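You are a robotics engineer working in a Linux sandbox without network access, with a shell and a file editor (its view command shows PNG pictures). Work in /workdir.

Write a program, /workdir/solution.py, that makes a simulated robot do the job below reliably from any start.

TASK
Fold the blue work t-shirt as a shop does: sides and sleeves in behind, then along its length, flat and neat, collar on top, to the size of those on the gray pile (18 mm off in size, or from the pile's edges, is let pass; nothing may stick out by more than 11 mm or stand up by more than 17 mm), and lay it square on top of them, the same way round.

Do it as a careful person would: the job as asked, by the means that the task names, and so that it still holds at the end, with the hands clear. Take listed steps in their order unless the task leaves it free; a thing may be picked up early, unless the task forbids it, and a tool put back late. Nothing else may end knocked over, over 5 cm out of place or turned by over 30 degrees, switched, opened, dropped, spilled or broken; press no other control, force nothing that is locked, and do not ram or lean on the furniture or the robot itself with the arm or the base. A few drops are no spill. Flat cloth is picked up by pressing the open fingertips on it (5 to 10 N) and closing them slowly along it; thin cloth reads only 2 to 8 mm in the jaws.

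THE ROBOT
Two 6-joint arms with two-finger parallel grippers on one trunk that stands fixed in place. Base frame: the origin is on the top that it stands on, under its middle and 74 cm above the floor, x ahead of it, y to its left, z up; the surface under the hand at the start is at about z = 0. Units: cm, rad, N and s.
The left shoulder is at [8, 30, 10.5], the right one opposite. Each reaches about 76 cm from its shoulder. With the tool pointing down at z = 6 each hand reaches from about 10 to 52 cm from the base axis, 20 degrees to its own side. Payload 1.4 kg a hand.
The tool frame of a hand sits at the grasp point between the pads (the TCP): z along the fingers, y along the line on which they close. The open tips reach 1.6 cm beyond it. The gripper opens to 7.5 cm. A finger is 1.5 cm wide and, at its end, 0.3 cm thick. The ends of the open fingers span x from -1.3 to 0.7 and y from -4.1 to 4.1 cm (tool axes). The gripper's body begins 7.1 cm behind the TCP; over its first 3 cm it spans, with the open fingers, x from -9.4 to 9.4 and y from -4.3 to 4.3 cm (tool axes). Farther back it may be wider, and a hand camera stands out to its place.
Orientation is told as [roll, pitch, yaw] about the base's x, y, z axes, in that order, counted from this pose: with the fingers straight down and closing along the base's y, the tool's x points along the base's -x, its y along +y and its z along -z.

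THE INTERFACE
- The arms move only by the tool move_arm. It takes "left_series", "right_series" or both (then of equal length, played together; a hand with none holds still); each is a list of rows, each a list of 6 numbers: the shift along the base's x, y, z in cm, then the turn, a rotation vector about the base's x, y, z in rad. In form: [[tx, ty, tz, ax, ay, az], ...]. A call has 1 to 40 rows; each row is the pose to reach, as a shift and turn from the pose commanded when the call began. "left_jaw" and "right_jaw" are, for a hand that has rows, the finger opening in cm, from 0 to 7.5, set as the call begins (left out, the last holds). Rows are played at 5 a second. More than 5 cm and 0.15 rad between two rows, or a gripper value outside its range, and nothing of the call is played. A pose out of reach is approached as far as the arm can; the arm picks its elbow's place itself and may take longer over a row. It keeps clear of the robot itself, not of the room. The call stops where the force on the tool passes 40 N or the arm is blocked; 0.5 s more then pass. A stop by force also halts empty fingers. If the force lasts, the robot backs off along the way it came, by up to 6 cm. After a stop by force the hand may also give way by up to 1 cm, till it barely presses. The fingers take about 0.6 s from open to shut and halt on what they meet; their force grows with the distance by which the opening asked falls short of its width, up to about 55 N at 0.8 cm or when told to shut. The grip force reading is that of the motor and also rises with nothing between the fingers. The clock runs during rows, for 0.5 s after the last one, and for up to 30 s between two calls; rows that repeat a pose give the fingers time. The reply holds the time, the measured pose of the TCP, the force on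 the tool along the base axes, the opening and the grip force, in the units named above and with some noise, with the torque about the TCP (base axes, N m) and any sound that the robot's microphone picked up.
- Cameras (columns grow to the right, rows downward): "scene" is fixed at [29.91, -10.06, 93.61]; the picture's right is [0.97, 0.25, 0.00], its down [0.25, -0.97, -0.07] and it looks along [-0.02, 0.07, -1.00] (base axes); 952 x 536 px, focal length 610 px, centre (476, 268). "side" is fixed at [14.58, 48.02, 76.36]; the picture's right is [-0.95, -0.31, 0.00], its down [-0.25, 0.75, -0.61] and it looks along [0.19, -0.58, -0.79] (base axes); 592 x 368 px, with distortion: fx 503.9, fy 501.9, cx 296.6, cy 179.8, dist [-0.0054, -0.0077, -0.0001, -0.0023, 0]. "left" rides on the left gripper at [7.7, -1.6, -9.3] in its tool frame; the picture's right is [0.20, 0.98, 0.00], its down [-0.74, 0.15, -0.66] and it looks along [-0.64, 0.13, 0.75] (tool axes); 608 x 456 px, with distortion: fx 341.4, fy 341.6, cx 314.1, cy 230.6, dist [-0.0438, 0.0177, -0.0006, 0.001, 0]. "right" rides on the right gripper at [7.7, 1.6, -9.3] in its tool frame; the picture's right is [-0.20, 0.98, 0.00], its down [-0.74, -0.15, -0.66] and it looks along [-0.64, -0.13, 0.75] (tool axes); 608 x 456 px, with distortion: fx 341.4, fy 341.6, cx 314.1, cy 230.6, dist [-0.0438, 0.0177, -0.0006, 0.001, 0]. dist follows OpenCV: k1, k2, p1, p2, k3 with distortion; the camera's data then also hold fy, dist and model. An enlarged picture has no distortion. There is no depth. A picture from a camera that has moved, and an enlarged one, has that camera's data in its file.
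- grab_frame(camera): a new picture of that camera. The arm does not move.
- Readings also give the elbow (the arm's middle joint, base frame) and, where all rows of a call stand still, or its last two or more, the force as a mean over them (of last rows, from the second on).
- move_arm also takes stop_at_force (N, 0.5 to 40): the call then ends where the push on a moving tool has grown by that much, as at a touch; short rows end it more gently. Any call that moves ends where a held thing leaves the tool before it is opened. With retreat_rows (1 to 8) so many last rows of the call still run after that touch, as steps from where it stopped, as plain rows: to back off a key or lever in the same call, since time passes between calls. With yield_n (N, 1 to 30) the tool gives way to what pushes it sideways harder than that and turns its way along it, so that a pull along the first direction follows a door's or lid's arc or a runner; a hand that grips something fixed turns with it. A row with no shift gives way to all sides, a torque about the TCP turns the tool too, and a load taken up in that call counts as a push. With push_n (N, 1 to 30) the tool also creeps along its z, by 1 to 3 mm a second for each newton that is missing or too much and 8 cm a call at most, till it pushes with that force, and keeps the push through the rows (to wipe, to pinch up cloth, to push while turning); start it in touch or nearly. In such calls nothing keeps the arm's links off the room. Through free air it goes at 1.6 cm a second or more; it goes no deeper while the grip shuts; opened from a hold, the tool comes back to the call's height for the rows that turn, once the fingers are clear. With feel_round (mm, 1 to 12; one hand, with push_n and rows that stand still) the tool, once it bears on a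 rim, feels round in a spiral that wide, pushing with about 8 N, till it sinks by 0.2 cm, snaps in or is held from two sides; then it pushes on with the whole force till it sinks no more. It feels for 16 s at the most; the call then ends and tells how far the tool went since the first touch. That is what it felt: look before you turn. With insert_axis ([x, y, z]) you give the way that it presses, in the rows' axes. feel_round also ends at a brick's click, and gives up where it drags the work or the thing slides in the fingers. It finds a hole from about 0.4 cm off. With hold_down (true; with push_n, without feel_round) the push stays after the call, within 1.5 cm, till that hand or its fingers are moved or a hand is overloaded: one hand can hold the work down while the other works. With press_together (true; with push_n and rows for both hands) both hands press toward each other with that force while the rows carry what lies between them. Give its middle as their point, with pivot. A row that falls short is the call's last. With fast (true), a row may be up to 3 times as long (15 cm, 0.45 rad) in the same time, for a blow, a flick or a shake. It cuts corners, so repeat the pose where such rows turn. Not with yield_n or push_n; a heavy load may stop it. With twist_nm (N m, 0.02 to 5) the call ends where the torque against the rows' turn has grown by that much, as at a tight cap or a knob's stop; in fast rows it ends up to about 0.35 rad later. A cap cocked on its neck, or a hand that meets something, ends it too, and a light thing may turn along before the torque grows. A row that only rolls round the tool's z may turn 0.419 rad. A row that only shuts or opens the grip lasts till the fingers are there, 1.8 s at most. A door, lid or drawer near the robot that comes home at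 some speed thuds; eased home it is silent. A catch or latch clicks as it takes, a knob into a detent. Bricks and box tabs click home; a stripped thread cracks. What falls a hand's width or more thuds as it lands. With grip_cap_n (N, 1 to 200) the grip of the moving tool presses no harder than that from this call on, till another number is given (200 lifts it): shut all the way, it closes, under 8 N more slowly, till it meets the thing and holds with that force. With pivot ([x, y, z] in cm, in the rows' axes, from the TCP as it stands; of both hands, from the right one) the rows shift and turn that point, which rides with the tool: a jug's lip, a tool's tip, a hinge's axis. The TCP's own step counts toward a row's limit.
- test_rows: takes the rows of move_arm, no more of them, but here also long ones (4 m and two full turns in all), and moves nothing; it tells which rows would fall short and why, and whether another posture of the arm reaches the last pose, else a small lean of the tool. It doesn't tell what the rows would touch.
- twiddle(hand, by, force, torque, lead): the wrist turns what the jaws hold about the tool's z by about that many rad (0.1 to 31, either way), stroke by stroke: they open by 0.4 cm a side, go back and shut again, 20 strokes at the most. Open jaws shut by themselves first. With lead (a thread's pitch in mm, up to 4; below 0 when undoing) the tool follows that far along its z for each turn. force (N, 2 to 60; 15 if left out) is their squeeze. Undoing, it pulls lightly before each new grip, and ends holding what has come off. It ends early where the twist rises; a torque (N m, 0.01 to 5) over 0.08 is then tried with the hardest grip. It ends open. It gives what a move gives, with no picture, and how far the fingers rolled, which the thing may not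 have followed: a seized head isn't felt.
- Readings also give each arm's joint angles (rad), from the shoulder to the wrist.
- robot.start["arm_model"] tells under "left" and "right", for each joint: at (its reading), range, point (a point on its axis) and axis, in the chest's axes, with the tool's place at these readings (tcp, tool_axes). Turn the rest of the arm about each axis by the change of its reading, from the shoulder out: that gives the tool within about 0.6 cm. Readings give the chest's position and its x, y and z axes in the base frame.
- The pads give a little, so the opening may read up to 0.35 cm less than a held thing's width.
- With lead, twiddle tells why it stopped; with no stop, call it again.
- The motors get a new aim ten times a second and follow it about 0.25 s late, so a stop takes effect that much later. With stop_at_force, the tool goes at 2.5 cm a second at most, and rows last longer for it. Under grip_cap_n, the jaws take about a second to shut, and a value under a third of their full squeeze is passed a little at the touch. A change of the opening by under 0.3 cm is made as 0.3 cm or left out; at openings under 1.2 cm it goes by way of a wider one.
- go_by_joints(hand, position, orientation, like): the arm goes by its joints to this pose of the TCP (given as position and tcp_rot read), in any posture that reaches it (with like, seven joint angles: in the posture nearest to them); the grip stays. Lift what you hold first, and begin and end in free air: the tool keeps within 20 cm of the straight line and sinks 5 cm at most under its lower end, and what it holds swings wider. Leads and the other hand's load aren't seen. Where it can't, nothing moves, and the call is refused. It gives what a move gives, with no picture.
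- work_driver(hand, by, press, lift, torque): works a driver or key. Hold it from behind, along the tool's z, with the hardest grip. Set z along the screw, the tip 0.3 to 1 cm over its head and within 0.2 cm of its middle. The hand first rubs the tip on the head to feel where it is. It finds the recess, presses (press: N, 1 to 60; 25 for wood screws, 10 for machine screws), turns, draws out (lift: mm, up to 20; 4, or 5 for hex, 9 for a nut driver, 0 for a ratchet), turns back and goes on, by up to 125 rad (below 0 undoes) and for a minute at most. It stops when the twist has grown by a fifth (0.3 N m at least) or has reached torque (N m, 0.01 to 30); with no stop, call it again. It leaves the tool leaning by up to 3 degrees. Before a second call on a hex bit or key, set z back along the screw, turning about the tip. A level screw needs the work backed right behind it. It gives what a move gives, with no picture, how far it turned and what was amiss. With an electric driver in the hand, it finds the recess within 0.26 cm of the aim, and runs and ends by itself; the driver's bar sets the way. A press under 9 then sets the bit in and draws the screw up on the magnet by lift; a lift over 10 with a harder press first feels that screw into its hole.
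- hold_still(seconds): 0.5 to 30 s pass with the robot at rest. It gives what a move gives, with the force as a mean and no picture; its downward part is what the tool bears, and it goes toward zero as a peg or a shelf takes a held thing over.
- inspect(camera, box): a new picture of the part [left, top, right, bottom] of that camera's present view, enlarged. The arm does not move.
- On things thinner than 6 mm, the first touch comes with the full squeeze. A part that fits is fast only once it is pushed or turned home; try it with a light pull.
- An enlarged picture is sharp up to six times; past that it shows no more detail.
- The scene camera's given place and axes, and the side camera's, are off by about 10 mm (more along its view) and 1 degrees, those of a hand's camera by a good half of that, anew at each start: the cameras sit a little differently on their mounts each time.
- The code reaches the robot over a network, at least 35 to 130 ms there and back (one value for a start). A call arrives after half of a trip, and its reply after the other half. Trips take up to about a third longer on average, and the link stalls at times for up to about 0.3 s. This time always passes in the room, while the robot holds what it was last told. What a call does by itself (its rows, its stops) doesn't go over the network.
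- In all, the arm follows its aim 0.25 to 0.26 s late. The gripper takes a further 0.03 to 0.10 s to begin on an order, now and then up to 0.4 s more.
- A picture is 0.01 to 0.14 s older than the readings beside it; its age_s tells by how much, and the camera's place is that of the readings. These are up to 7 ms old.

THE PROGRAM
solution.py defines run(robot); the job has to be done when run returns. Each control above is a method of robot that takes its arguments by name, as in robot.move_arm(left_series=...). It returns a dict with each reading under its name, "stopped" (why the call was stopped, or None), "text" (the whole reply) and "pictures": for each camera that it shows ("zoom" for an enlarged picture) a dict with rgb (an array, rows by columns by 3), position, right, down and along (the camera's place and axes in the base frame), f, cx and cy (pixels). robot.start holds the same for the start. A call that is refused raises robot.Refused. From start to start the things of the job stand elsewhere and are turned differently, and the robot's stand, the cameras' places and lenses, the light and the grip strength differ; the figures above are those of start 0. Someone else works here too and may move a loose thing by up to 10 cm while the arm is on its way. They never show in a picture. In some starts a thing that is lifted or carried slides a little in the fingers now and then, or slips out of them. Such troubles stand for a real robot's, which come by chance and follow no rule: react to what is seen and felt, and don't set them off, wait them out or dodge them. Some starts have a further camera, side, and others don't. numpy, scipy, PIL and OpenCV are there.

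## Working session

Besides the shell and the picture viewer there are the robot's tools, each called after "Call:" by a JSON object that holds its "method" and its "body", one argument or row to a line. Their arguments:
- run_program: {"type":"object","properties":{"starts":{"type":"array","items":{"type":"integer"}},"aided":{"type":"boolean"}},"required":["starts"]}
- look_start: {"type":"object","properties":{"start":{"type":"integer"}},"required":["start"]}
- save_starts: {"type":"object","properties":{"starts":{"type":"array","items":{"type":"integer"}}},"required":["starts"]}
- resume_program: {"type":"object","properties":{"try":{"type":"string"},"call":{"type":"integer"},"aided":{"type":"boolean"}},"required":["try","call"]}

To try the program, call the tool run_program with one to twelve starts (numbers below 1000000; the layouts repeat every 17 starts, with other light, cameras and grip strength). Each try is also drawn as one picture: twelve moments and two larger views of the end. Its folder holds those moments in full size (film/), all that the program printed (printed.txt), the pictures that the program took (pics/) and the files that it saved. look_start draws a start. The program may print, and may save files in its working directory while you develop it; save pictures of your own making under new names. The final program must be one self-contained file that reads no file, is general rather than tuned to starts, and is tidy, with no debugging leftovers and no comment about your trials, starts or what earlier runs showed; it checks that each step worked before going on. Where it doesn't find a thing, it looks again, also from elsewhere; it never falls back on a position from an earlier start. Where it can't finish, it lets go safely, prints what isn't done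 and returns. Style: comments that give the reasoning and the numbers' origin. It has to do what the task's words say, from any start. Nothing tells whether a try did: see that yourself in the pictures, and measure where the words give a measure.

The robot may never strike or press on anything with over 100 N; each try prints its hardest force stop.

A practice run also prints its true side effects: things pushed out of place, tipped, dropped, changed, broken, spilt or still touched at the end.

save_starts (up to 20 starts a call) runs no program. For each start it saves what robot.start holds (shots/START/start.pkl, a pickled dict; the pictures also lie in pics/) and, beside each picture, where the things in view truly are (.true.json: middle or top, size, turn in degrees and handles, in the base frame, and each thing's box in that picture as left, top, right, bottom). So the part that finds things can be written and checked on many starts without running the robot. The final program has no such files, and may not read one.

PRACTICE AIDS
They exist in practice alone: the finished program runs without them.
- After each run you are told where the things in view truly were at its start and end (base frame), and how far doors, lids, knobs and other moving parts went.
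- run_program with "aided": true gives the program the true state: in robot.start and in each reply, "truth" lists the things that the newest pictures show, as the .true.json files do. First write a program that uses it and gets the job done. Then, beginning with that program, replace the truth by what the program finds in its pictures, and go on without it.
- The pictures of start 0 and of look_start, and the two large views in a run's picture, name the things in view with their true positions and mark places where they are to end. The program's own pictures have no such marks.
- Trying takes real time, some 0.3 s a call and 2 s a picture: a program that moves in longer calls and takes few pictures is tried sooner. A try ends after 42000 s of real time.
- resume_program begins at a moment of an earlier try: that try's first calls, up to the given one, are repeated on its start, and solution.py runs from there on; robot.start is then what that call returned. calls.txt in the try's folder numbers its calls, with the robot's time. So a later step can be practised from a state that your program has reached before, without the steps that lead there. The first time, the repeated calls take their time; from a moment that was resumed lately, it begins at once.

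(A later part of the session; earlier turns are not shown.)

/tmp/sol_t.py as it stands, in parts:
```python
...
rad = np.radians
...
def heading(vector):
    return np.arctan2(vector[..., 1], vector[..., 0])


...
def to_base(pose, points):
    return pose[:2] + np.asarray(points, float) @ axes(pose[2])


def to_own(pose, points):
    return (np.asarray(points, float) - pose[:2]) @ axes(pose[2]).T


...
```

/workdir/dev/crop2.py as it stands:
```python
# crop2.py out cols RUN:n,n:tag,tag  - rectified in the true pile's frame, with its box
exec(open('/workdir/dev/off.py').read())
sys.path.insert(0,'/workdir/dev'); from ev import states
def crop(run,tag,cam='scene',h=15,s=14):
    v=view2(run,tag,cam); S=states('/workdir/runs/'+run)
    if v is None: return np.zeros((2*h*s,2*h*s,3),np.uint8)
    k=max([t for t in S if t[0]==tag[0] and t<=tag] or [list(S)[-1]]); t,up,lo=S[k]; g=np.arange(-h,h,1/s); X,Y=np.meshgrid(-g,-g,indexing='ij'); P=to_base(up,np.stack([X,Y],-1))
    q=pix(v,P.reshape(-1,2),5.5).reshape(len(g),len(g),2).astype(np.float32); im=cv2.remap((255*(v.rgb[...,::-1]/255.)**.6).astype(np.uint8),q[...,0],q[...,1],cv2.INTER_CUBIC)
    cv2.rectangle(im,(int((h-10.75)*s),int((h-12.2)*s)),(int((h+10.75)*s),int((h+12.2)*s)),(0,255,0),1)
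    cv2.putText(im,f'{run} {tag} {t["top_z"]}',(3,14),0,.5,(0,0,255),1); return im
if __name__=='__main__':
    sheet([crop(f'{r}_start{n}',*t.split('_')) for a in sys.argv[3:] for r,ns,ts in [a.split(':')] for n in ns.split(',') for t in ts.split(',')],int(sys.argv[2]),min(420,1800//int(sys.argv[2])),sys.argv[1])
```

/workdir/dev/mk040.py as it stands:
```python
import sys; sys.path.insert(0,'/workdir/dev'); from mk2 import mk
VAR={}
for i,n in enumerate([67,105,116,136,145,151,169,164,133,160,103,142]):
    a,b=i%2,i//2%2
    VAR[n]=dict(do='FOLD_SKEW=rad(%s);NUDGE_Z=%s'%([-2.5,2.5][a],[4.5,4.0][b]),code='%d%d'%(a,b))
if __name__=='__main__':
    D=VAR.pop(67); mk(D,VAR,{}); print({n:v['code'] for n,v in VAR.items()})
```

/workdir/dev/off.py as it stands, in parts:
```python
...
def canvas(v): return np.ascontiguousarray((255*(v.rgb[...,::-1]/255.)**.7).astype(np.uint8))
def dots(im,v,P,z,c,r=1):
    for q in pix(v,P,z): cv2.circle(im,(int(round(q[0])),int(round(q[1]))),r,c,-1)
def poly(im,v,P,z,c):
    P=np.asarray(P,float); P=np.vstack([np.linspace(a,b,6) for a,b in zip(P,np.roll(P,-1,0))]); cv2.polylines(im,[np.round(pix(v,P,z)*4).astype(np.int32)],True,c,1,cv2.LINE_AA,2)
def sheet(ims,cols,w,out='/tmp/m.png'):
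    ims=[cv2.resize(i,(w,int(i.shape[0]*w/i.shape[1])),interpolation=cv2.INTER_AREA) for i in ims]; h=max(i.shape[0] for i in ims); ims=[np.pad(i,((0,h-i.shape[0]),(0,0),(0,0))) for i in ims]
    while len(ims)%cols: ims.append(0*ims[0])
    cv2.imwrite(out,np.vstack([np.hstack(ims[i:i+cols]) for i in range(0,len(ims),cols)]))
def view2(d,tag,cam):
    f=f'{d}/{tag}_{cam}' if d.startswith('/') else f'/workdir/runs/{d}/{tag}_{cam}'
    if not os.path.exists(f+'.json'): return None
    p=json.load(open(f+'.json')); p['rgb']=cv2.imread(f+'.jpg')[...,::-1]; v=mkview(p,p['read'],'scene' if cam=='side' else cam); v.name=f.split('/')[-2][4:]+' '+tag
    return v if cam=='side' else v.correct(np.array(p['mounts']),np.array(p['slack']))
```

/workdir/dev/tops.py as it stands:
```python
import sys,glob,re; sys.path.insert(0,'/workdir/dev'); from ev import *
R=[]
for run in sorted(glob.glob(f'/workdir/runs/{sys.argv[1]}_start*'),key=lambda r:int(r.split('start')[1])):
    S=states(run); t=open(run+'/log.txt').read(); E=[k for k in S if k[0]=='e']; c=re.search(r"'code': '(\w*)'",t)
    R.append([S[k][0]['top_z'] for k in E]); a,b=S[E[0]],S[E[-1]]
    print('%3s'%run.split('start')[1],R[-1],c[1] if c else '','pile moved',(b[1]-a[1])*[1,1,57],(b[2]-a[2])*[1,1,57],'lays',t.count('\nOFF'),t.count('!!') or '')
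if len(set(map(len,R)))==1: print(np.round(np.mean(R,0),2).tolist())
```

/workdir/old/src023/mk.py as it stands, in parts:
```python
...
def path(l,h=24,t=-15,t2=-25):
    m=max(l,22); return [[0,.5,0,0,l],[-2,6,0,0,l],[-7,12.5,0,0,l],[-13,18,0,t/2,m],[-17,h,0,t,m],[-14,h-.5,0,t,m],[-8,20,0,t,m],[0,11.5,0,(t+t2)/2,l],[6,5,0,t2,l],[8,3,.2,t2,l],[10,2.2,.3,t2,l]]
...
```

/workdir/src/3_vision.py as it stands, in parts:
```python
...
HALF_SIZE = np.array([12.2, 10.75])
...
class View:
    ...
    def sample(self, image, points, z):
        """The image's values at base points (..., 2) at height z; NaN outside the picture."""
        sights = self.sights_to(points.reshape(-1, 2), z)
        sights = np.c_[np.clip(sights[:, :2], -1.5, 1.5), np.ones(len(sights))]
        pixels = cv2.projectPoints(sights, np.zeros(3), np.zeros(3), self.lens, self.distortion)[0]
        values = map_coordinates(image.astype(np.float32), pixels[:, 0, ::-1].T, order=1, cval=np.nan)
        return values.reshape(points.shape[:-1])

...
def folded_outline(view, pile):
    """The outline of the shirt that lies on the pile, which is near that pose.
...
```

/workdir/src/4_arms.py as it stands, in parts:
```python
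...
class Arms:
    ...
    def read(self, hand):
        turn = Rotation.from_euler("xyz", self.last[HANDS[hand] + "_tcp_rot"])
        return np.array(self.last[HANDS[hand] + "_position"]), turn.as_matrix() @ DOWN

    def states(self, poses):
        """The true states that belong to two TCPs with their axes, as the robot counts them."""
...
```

```bash
cd /workdir; mv dev/mk040.py dev/mk044.py; sed -i "s/    R.append(\[S\[k\]\[0\]\['top_z'\] for k in E\])/    if not E: continue\n    R.append([S[k][0]['top_z'] for k in E])/" dev/tops.py; python3 dev/tops.py 044 2>&1 | head -14; python3 dev/ev.py 044 e01; python3 dev/crop2.py /tmp/m.png 4 044:67,105,116,136,145,151,169,164,133,160,103,142:e01; for s in 142 103 145; do echo == $s; grep "OVER\|JUDGE\|OFF\|BACK\|TEXT\|letters\|LAYON\|^pile\|BESIDE\|margin" runs/044_start$s/log.txt | cut -c1-200; done
```

```text
 67 [8.0, 8.0, 7.7, 7.1] 00 pile moved [ 0.0  0.0  0.0] [ 0.0  0.0  0.0] lays 1 
103 [8.2, 8.3, 7.4, 7.5, 7.5, 7.5] 01 pile moved [ 0.0  0.0  0.0] [ 0.0  0.0  0.0] lays 2 
105 [8.3, 8.3, 7.7, 7.7] 10 pile moved [ 0.2 -1.2 -1.0] [ 0.1  0.0 -2.0] lays 2 
116 [8.0, 8.0, 7.0, 6.9, 6.9] 01 pile moved [ 0.5  0.3  1.0] [ 0.4  0.1  1.0] lays 2 
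133 [8.0, 8.0, 7.1, 7.2] 00 pile moved [ 0.0  0.0  0.0] [ 0.0  0.0  0.0] lays 1 
136 [8.6, 8.5, 7.5, 7.3, 7.3, 7.2] 11 pile moved [ 0.4  0.2  0.0] [ 0.3  0.1  0.0] lays 2 
142 [8.7, 8.6, 7.7, 8.0, 8.6, 9.1] 11 pile moved [-2.5 -5.8  9.9] [-1.1 -3.5  7.0] lays 2 
145 [8.2, 8.2] 00 pile moved [ 0.0  0.0  0.0] [ 0.0  0.0  0.0] lays 2 
151 [8.1, 8.1, 6.9, 7.0, 7.0, 7.0] 10 pile moved [ 0.3  1.1 -6.0] [ 0.3  0.8 -5.0] lays 2 
160 [7.9, 7.9, 7.6, 7.0] 10 pile moved [ 0.1  0.0  0.0] [ 0.0  0.0  0.0] lays 1 
164 [8.6, 8.6, 8.2, 7.7] 11 pile moved [ 0.1  0.1 -2.0] [ 0.2  0.2 -1.0] lays 2 
169 [8.7, 8.6, 7.6, 7.6, 7.6, 7.7] 01 pile moved [-0.2  0.9 -3.0] [-0.1  0.9 -3.0] lays 2 
 67 e01 sh [-9.8 11.6] [-10.6 -11.4] fold [ 12.8   9.5] [10.9 -9.8] neck [-9.6 -0.5] hem [-11.9 -10.6] c [ 1.6  0.3] a -2.1 top 8.0 | home 31.0 28.7 -28 lo [-1.2  1.5] 3
103 e01 sh [-10.4  11.7] [-11.8 -10.9] fold [ 11.0   9.4] [ 10.9 -10.0] neck [-11.0  -1.2] hem [-12.4 -12.0] c [ 0.6 -0.6] a -1.8 top 8.2 | home 29.6 28.2 -23 lo [-0.8  0.0] 0
105 e01 sh [-12.2  11.4] [ -9.8 -12.4] fold [ 10.8  10.9] [10.5 -8.2] neck [-11.2   3.2] hem [-11.9 -11.3] c [ 0.4  1.2] a  3.9 top 8.3 | home 9.9 9.2   6 lo [-0.8  0.7] -2
116 e01 sh [-10.2  10.8] [-11.4  -9.6] fold [ 11.7   9.4] [11.5 -8.0] neck [-10.7  -2.0] hem [-12.6 -11.5] c [ 0.8  0.2] a -0.8 top 8.0 | home 27.3 26.7   9 lo [-1.0  0.7] -3
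133 e01 sh [-11.3  10.6] [-11.2  -9.9] fold [ 11.6   9.3] [11.2 -8.9] neck [-10.5  -1.7] hem [-12.4 -12.0] c [ 1.0  0.1] a -0.5 top 8.0 | home 27.5 27.0  11 lo [-0.8  0.7] -2
136 e01 sh [-12.2  10.2] [-10.0 -12.3] fold [ 10.6  10.3] [10.5 -8.0] neck [-11.5   0.5] hem [-11.8 -13.2] c [ 0.2  0.5] a  4.4 top 8.6 | home 23.2 22.3   4 lo [-0.8  1.2] 1
142 e01 sh [-12.2  11.0] [-10.9 -11.4] fold [ 10.4   9.2] [10.7 -7.1] neck [-11.3  -0.1] hem [-12.4 -13.1] c [ 0.1  0.7] a  2.8 top 8.7 | home 7.2 6.7  18 lo [-0.9  0.2] -2
145 e01 sh [-10.6  10.9] [-11.3 -11.2] fold [ 11.7   9.0] [11.9 -9.0] neck [-10.1  -2.3] hem [-12.0 -11.6] c [ 1.0 -0.4] a -0.2 top 8.2 | home 25.6 25.0   2 lo [-0.7  0.9] 1
151 e01 sh [-11.3   8.3] [-10.4 -13.6] fold [ 12.4   7.7] [11.5 -9.1] neck [-10.4   1.0] hem [-11.9 -11.7] c [ 1.1 -0.9] a  2.6 top 8.1 | home 29.4 28.7  -3 lo [-1.1  0.7] -2
160 e01 sh [-9.8 10.7] [-10.6 -11.5] fold [ 11.2   8.7] [10.2 -9.4] neck [-11.2   0.6] hem [-12.3 -11.4] c [ 0.6 -0.1] a -1.2 top 7.9 | home 27.8 25.7 -24 lo [-1.0  0.7] 0
164 e01 sh [-12.1  10.0] [ -8.2 -11.8] fold [ 9.6  9.8] [11.0 -6.0] neck [-11.3   0.7] hem [-10.5 -12.7] c [ 0.1  1.3] a  7.9 top 8.6 | home 24.5 22.4  -2 lo [-0.9  1.7] 3
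169 e01 sh [-10.3  11.1] [-11.0 -11.3] fold [ 11.1   9.4] [11.0 -9.0] neck [-11.0  -1.2] hem [-12.4 -11.6] c [ 0.5  0.0] a -0.2 top 8.7 | home 31.0 28.8 -28 lo [-1.0  1.4] 2
== 142
pile [ 37.36  21.24 -21.3 ]
BESIDE [38.   13.84 -3.  ] strip [ 39.28 -17.16   8.49]
BACK 1 [-1.02  7.36] -18
pile [35.47 12.81  9.87]
pile [37.83 13.99 -3.35]
letters [-1.12  0.3   3.66] [ 39.27 -17.15   8.55]
LAYON [37.83 13.99 -3.35]
OFF h01 [ 0.74 -0.88  0.02]
OFF h02 [-0.28  0.02  0.02]
JUDGE [ 0.47  0.87 -1.02  0.65]
OVER e01 [ 0.22  0.65  0.65 -0.59  0.58  0.87  0.87  0.7 ]
JUDGE [ 0.9   1.7  -0.05 -1.43]
OVER e02 [-2.04 -1.82 -1.43 -2.3   1.39  1.7   1.28  1.22]
JUDGE [ 2.08  2.34 -0.49 -3.03]
OVER e03 [-3.49 -3.41 -3.35 -3.35  2.07  2.05  1.86  1.06]
JUDGE [ 3.5   2.92 -2.52 -5.55]
OVER e04 [-5.79 -6.04 -6.13 -6.28  2.76  2.64  2.64  2.36]
JUDGE [ 4.94  3.83 -4.44 -7.46]
OVER e05 [-7.56 -7.54 -7.92 -8.03  3.1   2.5   2.44  2.02]
JUDGE [ 5.65  5.13 -5.99 -9.02]
BACK -1 [ 3.07 -6.59] 18
BACK -1 [2.17 2.11] 10
BACKOK True
== 103
pile [43.27 42.32 18.93]
BESIDE [39.5  13.31 -3.  ] strip [ 38.83 -17.69   7.69]
BACK 1 [ 2.25 29.16] 22
pile [43.75 30.01 -8.92]
BACK 1 [ 3.37 16.9 ] -6
pile [ 40.81  15.63 -11.46]
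pile [39.56 13.01 -3.19]
letters [-0.72  0.1   0.53] [ 38.84 -17.68   7.69]
LAYON [39.56 13.01 -3.19]
OFF h01 [ 0.41  1.32 -0.03]
OFF h02 [ 0.12 -0.19 -0.03]
JUDGE [-0.06  0.97  0.14  1.15]
OVER e01 [ 0.33  1.15  1.15 -0.26  0.74  0.97  0.97  0.13]
JUDGE [-0.2  -0.14  0.36  0.85]
OVER e02 [ 0.7   0.85  0.85  0.83 -0.24 -0.14 -0.14 -0.72]
JUDGE [-0.58  0.9   0.22  0.34]
OVER e03 [ 0.27  0.34  0.19 -0.13  0.77  0.9   0.89  0.5 ]
JUDGE [-0.38  0.08  0.75  1.55]
OVER e04 [ 1.27  1.52  1.55  1.12 -0.09  0.08  0.08 -0.6 ]
JUDGE [-0.9   1.8   0.68 -0.21]
OVER e05 [-0.32 -0.21 -0.36 -0.76  1.65  1.8   1.46  1.23]
JUDGE [-0.93 -1.07  1.93  2.4 ]
BACK -1 [-13.02 -26.52] -22
BACK -1 [ -6.03 -15.93] -41
BACK -1 [ 0.65 -1.24] 0
BACKOK True
== 145
pile [39.75 40.03 -7.28]
BESIDE [38.   13.47 -3.  ] strip [ 39.1  -17.53   8.73]
BACK 1 [ 0.36 26.62] -4
pile [38.94 28.76  4.94]
BACK 1 [ 0.14 15.32] 8
pile [38.45 15.19 -2.5 ]
letters [-1.26  0.25  6.32] [ 39.1  -17.53   8.75]
LAYON [38.45 15.19 -2.5 ]
OFF h01 [1.19 0.52 0.05]
OFF h02 [ 0.09 -0.72 -0.02]
JUDGE None
JUDGE None
JUDGE None
BACK -1 [  1.86 -24.81] 5
BACK -1 [ -0.71 -14.18] 4
BACKOK False
```

View /tmp/m.png

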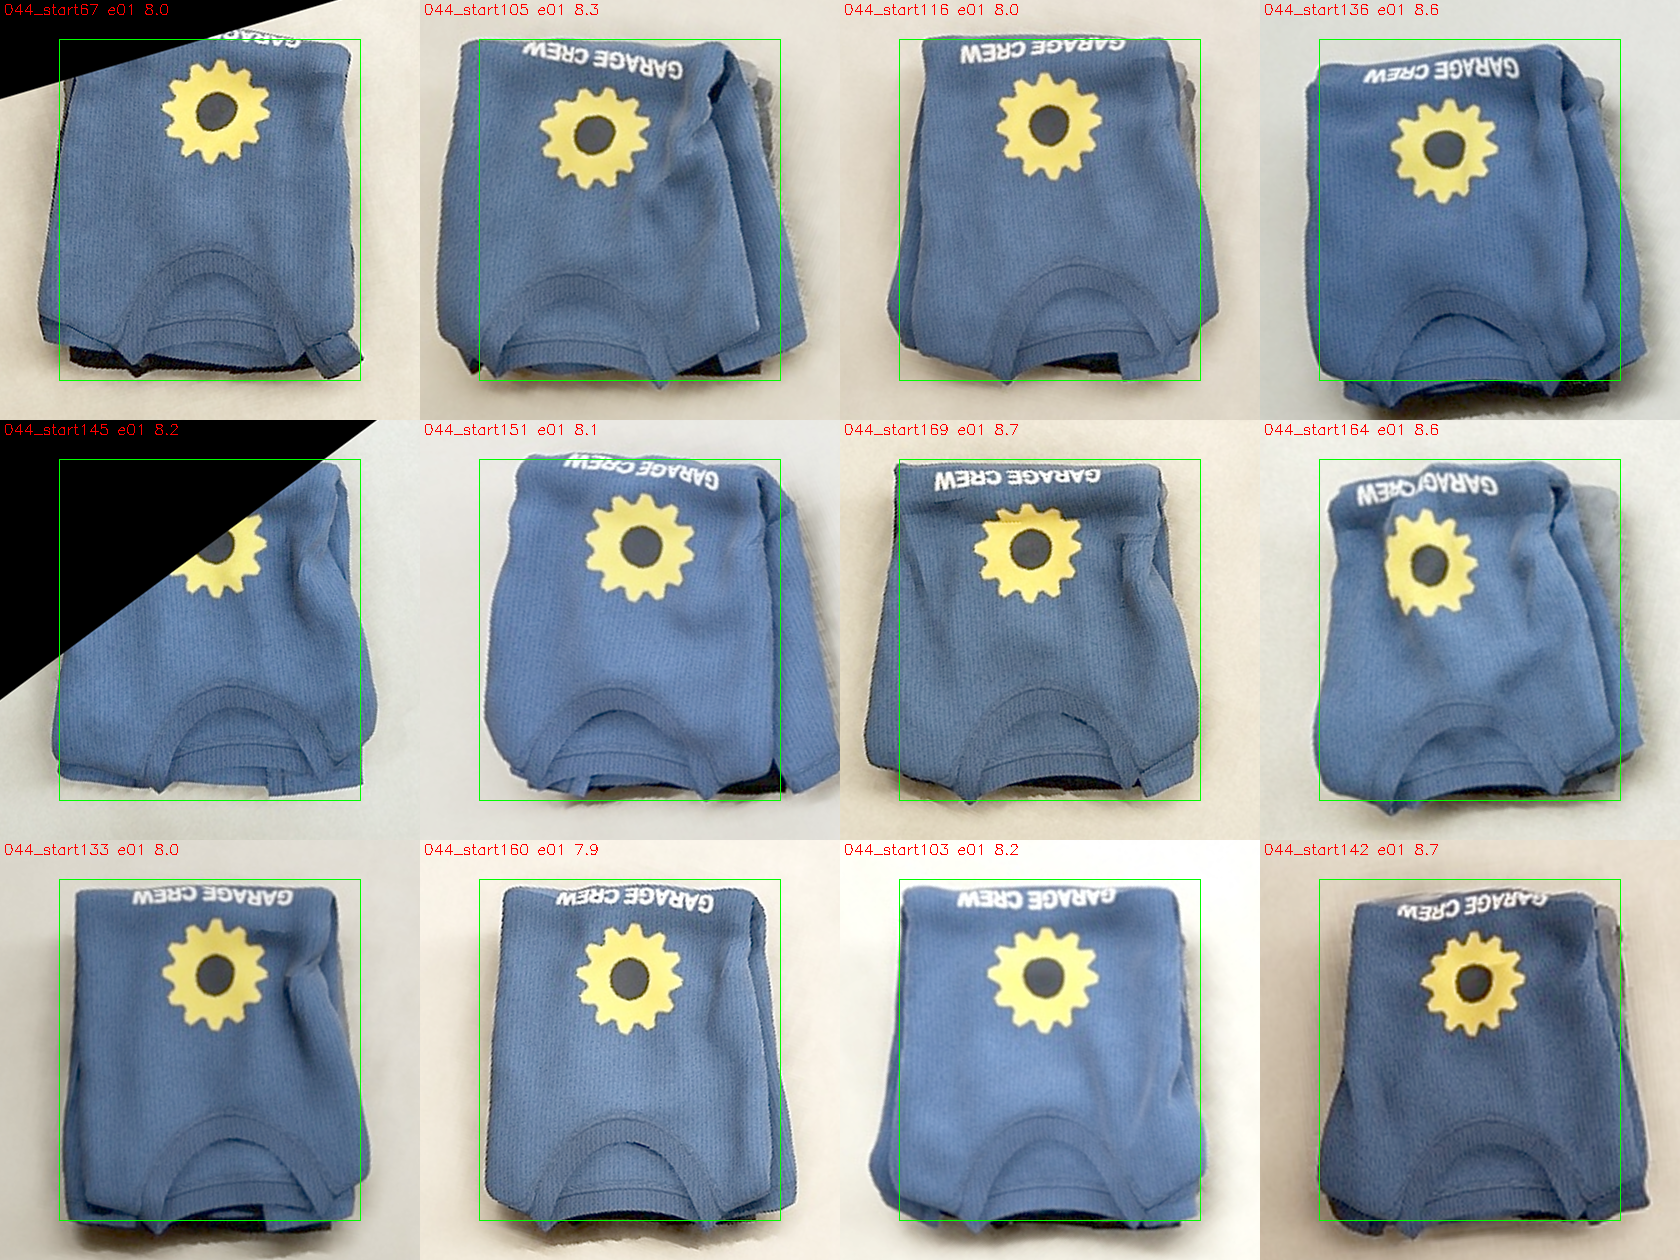

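```bash
cd /workdir; cat > /tmp/t.py <<'E'
exec(open('/workdir/dev/off.py').read())
ims=[]
for n in (142,103):
  for k in range(1,7):
    v=view2(f'044_start{n}','e%02d'%k,'scene'); p=np.array([38.5,13,0])
    g=np.stack(np.meshgrid(np.arange(20,-20,-.1),np.arange(20,-20,-.1),indexing='ij'),-1); G=to_base(p,g.reshape(-1,2)).reshape(g.shape); im=np.stack([np.nan_to_num(v.sample(v.rgb[...,c],G,4.5)) for c in (2,1,0)],-1); ims.append((255*(im/255)**.6).astype(np.uint8))
sheet(ims,6,280)
E
python3 /tmp/t.py; ls runs/044_start145 | grep "^[ef]"; grep -A2 "nudge_sides" runs/044_start142/log.txt | cut -c1-150 | head -40
```

```text
e01_scene.jpg
e01_scene.json
e02_scene.jpg
e02_scene.json
e03_left.jpg
e03_left.json
e03_side.jpg
e03_side.json
f01_scene.jpg
f01_scene.json
f02_left.jpg
f02_left.json
f03_scene.jpg
f03_scene.json
f04_left.jpg
f04_left.json
film
film.png
[89] e travel<nudge_sides<tidy n=14 t=190.6 real=2512 
     left [35.69 28.14  9.33] [-3. -4.  0.] err [0.04 0.   0.33] F [0.1, 0.6, 1.0] w 0.0
     right [33.93  0.07  9.27] [-3.  5.  0.] err [-0.08 -0.12  0.27] F [-3.3, -2.7, -1.0] w 0.0
[91] e carry<nudge_sides<tidy n=53 t=202.4 real=2719 
     left [27.59 28.57  8.71] [-3. -4. -1.] err [-0.07 -0.04 -0.29] F [0.4, -0.2, -2.6] w 0.0
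     right [25.85  0.7   8.61] [-3.  4. -0.] err [-0.17  0.04 -0.39] F [-1.6, 0.6, -2.2] w 0.0
--
[94] e travel<nudge_sides<tidy n=14 t=209.9 real=2727 
     left [35.63 28.26  9.32] [-3. -4.  0.] err [-0.02  0.12  0.32] F [1.0, 0.1, 0.8] w 0.0
     right [34.06  0.01  9.63] [-3.  4.  0.] err [ 0.05 -0.18  0.63] F [4.0, 1.7, 0.7] w 0.0
[96] e carry<nudge_sides<tidy n=61 t=223.4 real=2974 
     left [27.65 28.52  8.79] [-3. -4. -1.] err [-0.01 -0.09 -0.21] F [0.6, -0.5, -0.9] w 0.0
     right [25.81  0.64  8.59] [-3.  4. -0.] err [-0.22 -0.02 -0.41] F [-1.0, -0.8, -0.3] w 0.0
--
[123] e travel<nudge_sides<tidy n=14 t=271.7 real=3452 
     left [35.71 28.18  9.28] [-3. -4.  0.] err [0.06 0.04 0.28] F [0.7, 1.3, 1.9] w 0.0
     right [33.9   0.08  9.2 ] [-3.  4.  0.] err [-0.11 -0.1   0.2 ] F [-2.5, -2.9, -0.4] w 0.0
[125] e carry<nudge_sides<tidy n=66 t=286.1 real=3685 
     left [27.66 28.52  8.82] [-3. -4. -1.] err [-0.   -0.09 -0.18] F [-0.1, -0.7, -1.9] w 0.0
     right [25.69  0.65  8.62] [-3.  4. -0.] err [-0.33 -0.   -0.38] F [-1.7, -0.9, -0.6] w 0.0
--
[144] e travel<nudge_sides<tidy n=14 t=318.8 real=3977 
     left [35.86 28.18  9.24] [-3. -4.  0.] err [0.21 0.04 0.24] F [2.7, -0.7, 0.2] w 0.0
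     right [34.05  0.17  9.17] [-4.  4.  0.] err [ 0.04 -0.02  0.17] F [2.8, 2.3, 2.2] w 0.0
[146] e carry<nudge_sides<tidy n=66 t=333.1 real=4216 
     left [27.65 28.44  8.79] [-3. -4. -1.] err [-0.02 -0.17 -0.21] F [-3.2, -1.5, -1.7] w 0.0
     right [25.83  0.68  8.67] [-4.  4. -1.] err [-0.2   0.03 -0.33] F [0.2, -0.4, -1.0] w 0.0
--
[165] e travel<nudge_sides<tidy n=14 t=365.9 real=4420 
     left [35.79 28.24  9.2 ] [-3. -4.  0.] err [0.14 0.1  0.2 ] F [0.6, 0.5, 1.2] w 0.0
     right [34.08  0.15  9.42] [-3.  5.  0.] err [ 0.07 -0.04  0.42] F [4.5, 3.1, 2.2] w 0.0
[167] e carry<nudge_sides<tidy n=66 t=380.3 real=4598 
     left [27.5  28.7   8.82] [-3. -4. -1.] err [-0.17  0.09 -0.18] F [-3.3, -0.1, -2.9] w 0.0
     right [25.6   0.67  8.64] [-3.  4. -1.] err [-0.43  0.01 -0.36] F [-1.4, -2.3, -2.5] w 0.0
```

View /tmp/m.png

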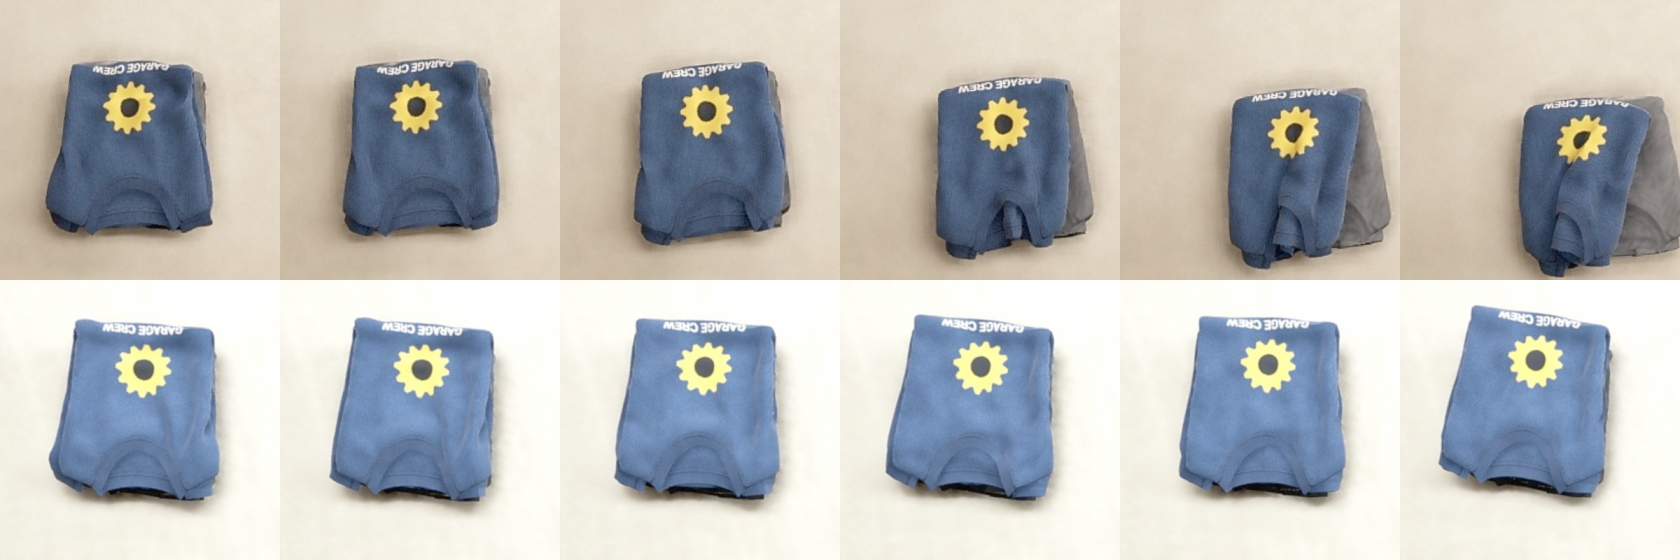

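```bash
cd /workdir; cat > /tmp/t.py <<'E'
exec(open('/workdir/dev/off.py').read())
sys.path.insert(0,'/workdir/dev'); from ev import states
ims=[]; run='/workdir/runs/044_start145'; S=states(run)
for tag,cam,key in (('e03','left','e02'),('f02','left','f01'),('f03','scene','f03'),('f04','left','f03')):
    v=view2(run,tag,cam); up=S[key][1]; P=folded_outline(v,up); im=canvas(v); dots(im,v,P,5,(0,0,255)); poly(im,v,to_base(up,HALF_SIZE*[[1,1],[-1,1],[-1,-1],[1,-1]]),5,(0,255,0)); ims.append(im); print(tag,up,len(np.unique(np.floor(heading(to_own(up,P))/rad(20)))), [t for t in v.truth if 'gray' in t['name']][:1])
sheet(ims,2,608)
E
python3 /tmp/t.py | cut -c1-250; timeout 300 python3 dev/hem.py 044;
```

```text
e03 [38.1 14.5 -0.1] 15 [{'name': 'folded gray t-shirt', 'centre': [38.1, 14.5, 3.1], 'size': [21.5, 24.4, 2.1], 'yaw': 86.0, 'tilt': 0, 'foot_top_z': [2.1, 4.1]}]
f02 [39.3 25.9 -0.1] 15 [{'name': 'folded gray t-shirt', 'centre': [39.3, 25.9, 3.1], 'size': [21.5, 24.4, 2.1], 'yaw': 85.0, 'tilt': 0, 'foot_top_z': [2.1, 4.1]}]
f03 [41.1 38.0 -0.3] 3 [{'name': 'folded gray t-shirt', 'centre': [41.1, 38.0, 3.1], 'size': [21.5, 24.4, 2.1], 'yaw': 73.0, 'tilt': 0, 'foot_top_z': [2.1, 4.1]}]
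f04 [41.1 38.0 -0.3] 15 [{'name': 'folded gray t-shirt', 'centre': [41.1, 38.0, 3.1], 'size': [21.5, 24.4, 2.1], 'yaw': 73.0, 'tilt': 0, 'foot_top_z': [2.1, 4.1]}]
strip: hemL hemR neck | edges L at -20 0 22, R | lay: hemL hemR neck | L at -9 -4 8, R | W
t67 [ 3.2 -4.2 -2.1 10.3  9.7  nan 10.0  9.3 10.5] [ 6.3 -9.6 -0.5 12.1 12.1 10.0 10.5 10.2  9.6 22.6]
103 [ 4.1 -5.2 -1.2 10.0  9.8 10.7 10.2  9.7 10.8] [ 8.7 -7.8 -1.2 12.7 11.9 10.5 11.0 10.8  9.6 23.7]
105 [13.4 -3.6 -1.0  9.8  9.4 13.5  9.8  9.4 10.7] [11.8 -7.3  3.2 13.1 13.1 12.2 12.4 11.8  8.5 25.8]
116 [ 3.1 -3.6 -0.1  9.5  9.4  nan  9.7  8.9  nan] [ 6.4 -5.0 -2.0 11.4 11.1  9.3 11.0 11.9  9.3 23.3]
133 [ 2.3 -3.0 -0.8  9.5  9.9  9.5 10.1  8.9  nan] [ 5.6 -3.9 -1.7 10.5 10.4  9.6 11.5 11.1  9.2 22.0]
136 [ 3.5 -4.2 -0.6  9.4  9.7 10.0  nan  8.9 10.5] [ 7.2 -8.3  0.5 11.3 11.6 11.5 12.3 11.9  9.1 23.9]
142 [ 6.4 -1.5  1.4  9.8  9.3  9.3  9.6  8.9  9.5] [ 8.9 -7.3 -0.1 10.4  9.9  8.5 12.6 12.2  9.2 23.2]
145 [ 2.4 -4.5 -2.0 10.0  9.9  nan 10.7  9.0 10.5] [ 5.3 -5.7 -2.3 11.2 10.9  nan 11.2 11.9 10.0 23.1]
151 [ 4.4 -4.1 -0.2 10.1  9.6 10.1  nan  nan  nan] [  5.0 -10.9   1.0   9.5  10.1   8.4  14.8  14.1  11.8  25.0]
160 [ 2.6 -2.7 -0.3  9.7  9.9  9.6 10.0  9.0  nan] [ 2.6 -5.3  0.6 10.3 10.0  9.2 11.9 11.5  9.7 22.1]
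164 [ 2.6 -3.5 -0.4  9.4  9.5  9.7  9.2  8.5 10.5] [ 5.9 -6.8  0.7 11.0 10.6  9.9 12.0 11.7  7.9 23.0]
169 [ 1.5 -5.5 -1.5  9.7  9.5  9.2 10.3  8.9  nan] [ 3.6 -8.3 -1.2 13.0 12.8 11.0 10.3 10.5  8.2 23.6]
[ 4.1 -3.8 -0.7  9.8  9.6 10.2 10.0  9.0 10.4  6.4 -7.2 -0.3 11.4 11.2 10.0 11.8 11.6  9.3 23.4]
[ 3.0  1.0  0.9  0.3  0.2  1.3  0.4  0.3  0.4  2.4  1.9  1.5  1.1  1.0  1.2  1.2  0.9  1.0  1.0]
[[ 0.9  0.0 -0.2  0.6 -0.2  0.8  0.6  0.7  0.1]
 [-0.2  0.5  0.3 -1.0 -0.5 -0.3 -1.0 -0.9 -0.2]
 [ 0.8  0.2 -0.2 -0.2 -0.5  0.8 -0.3 -0.0  0.2]
 [ 0.5 -0.8 -0.9  0.6  0.5  0.8  0.7  0.9  0.8]
 [ 0.5  0.9  0.6 -0.5 -1.0  0.1 -0.5 -0.5 -0.6]
 [ 0.9 -0.2 -0.5  0.4 -0.1  1.0  0.4  0.6  0.4]]
```

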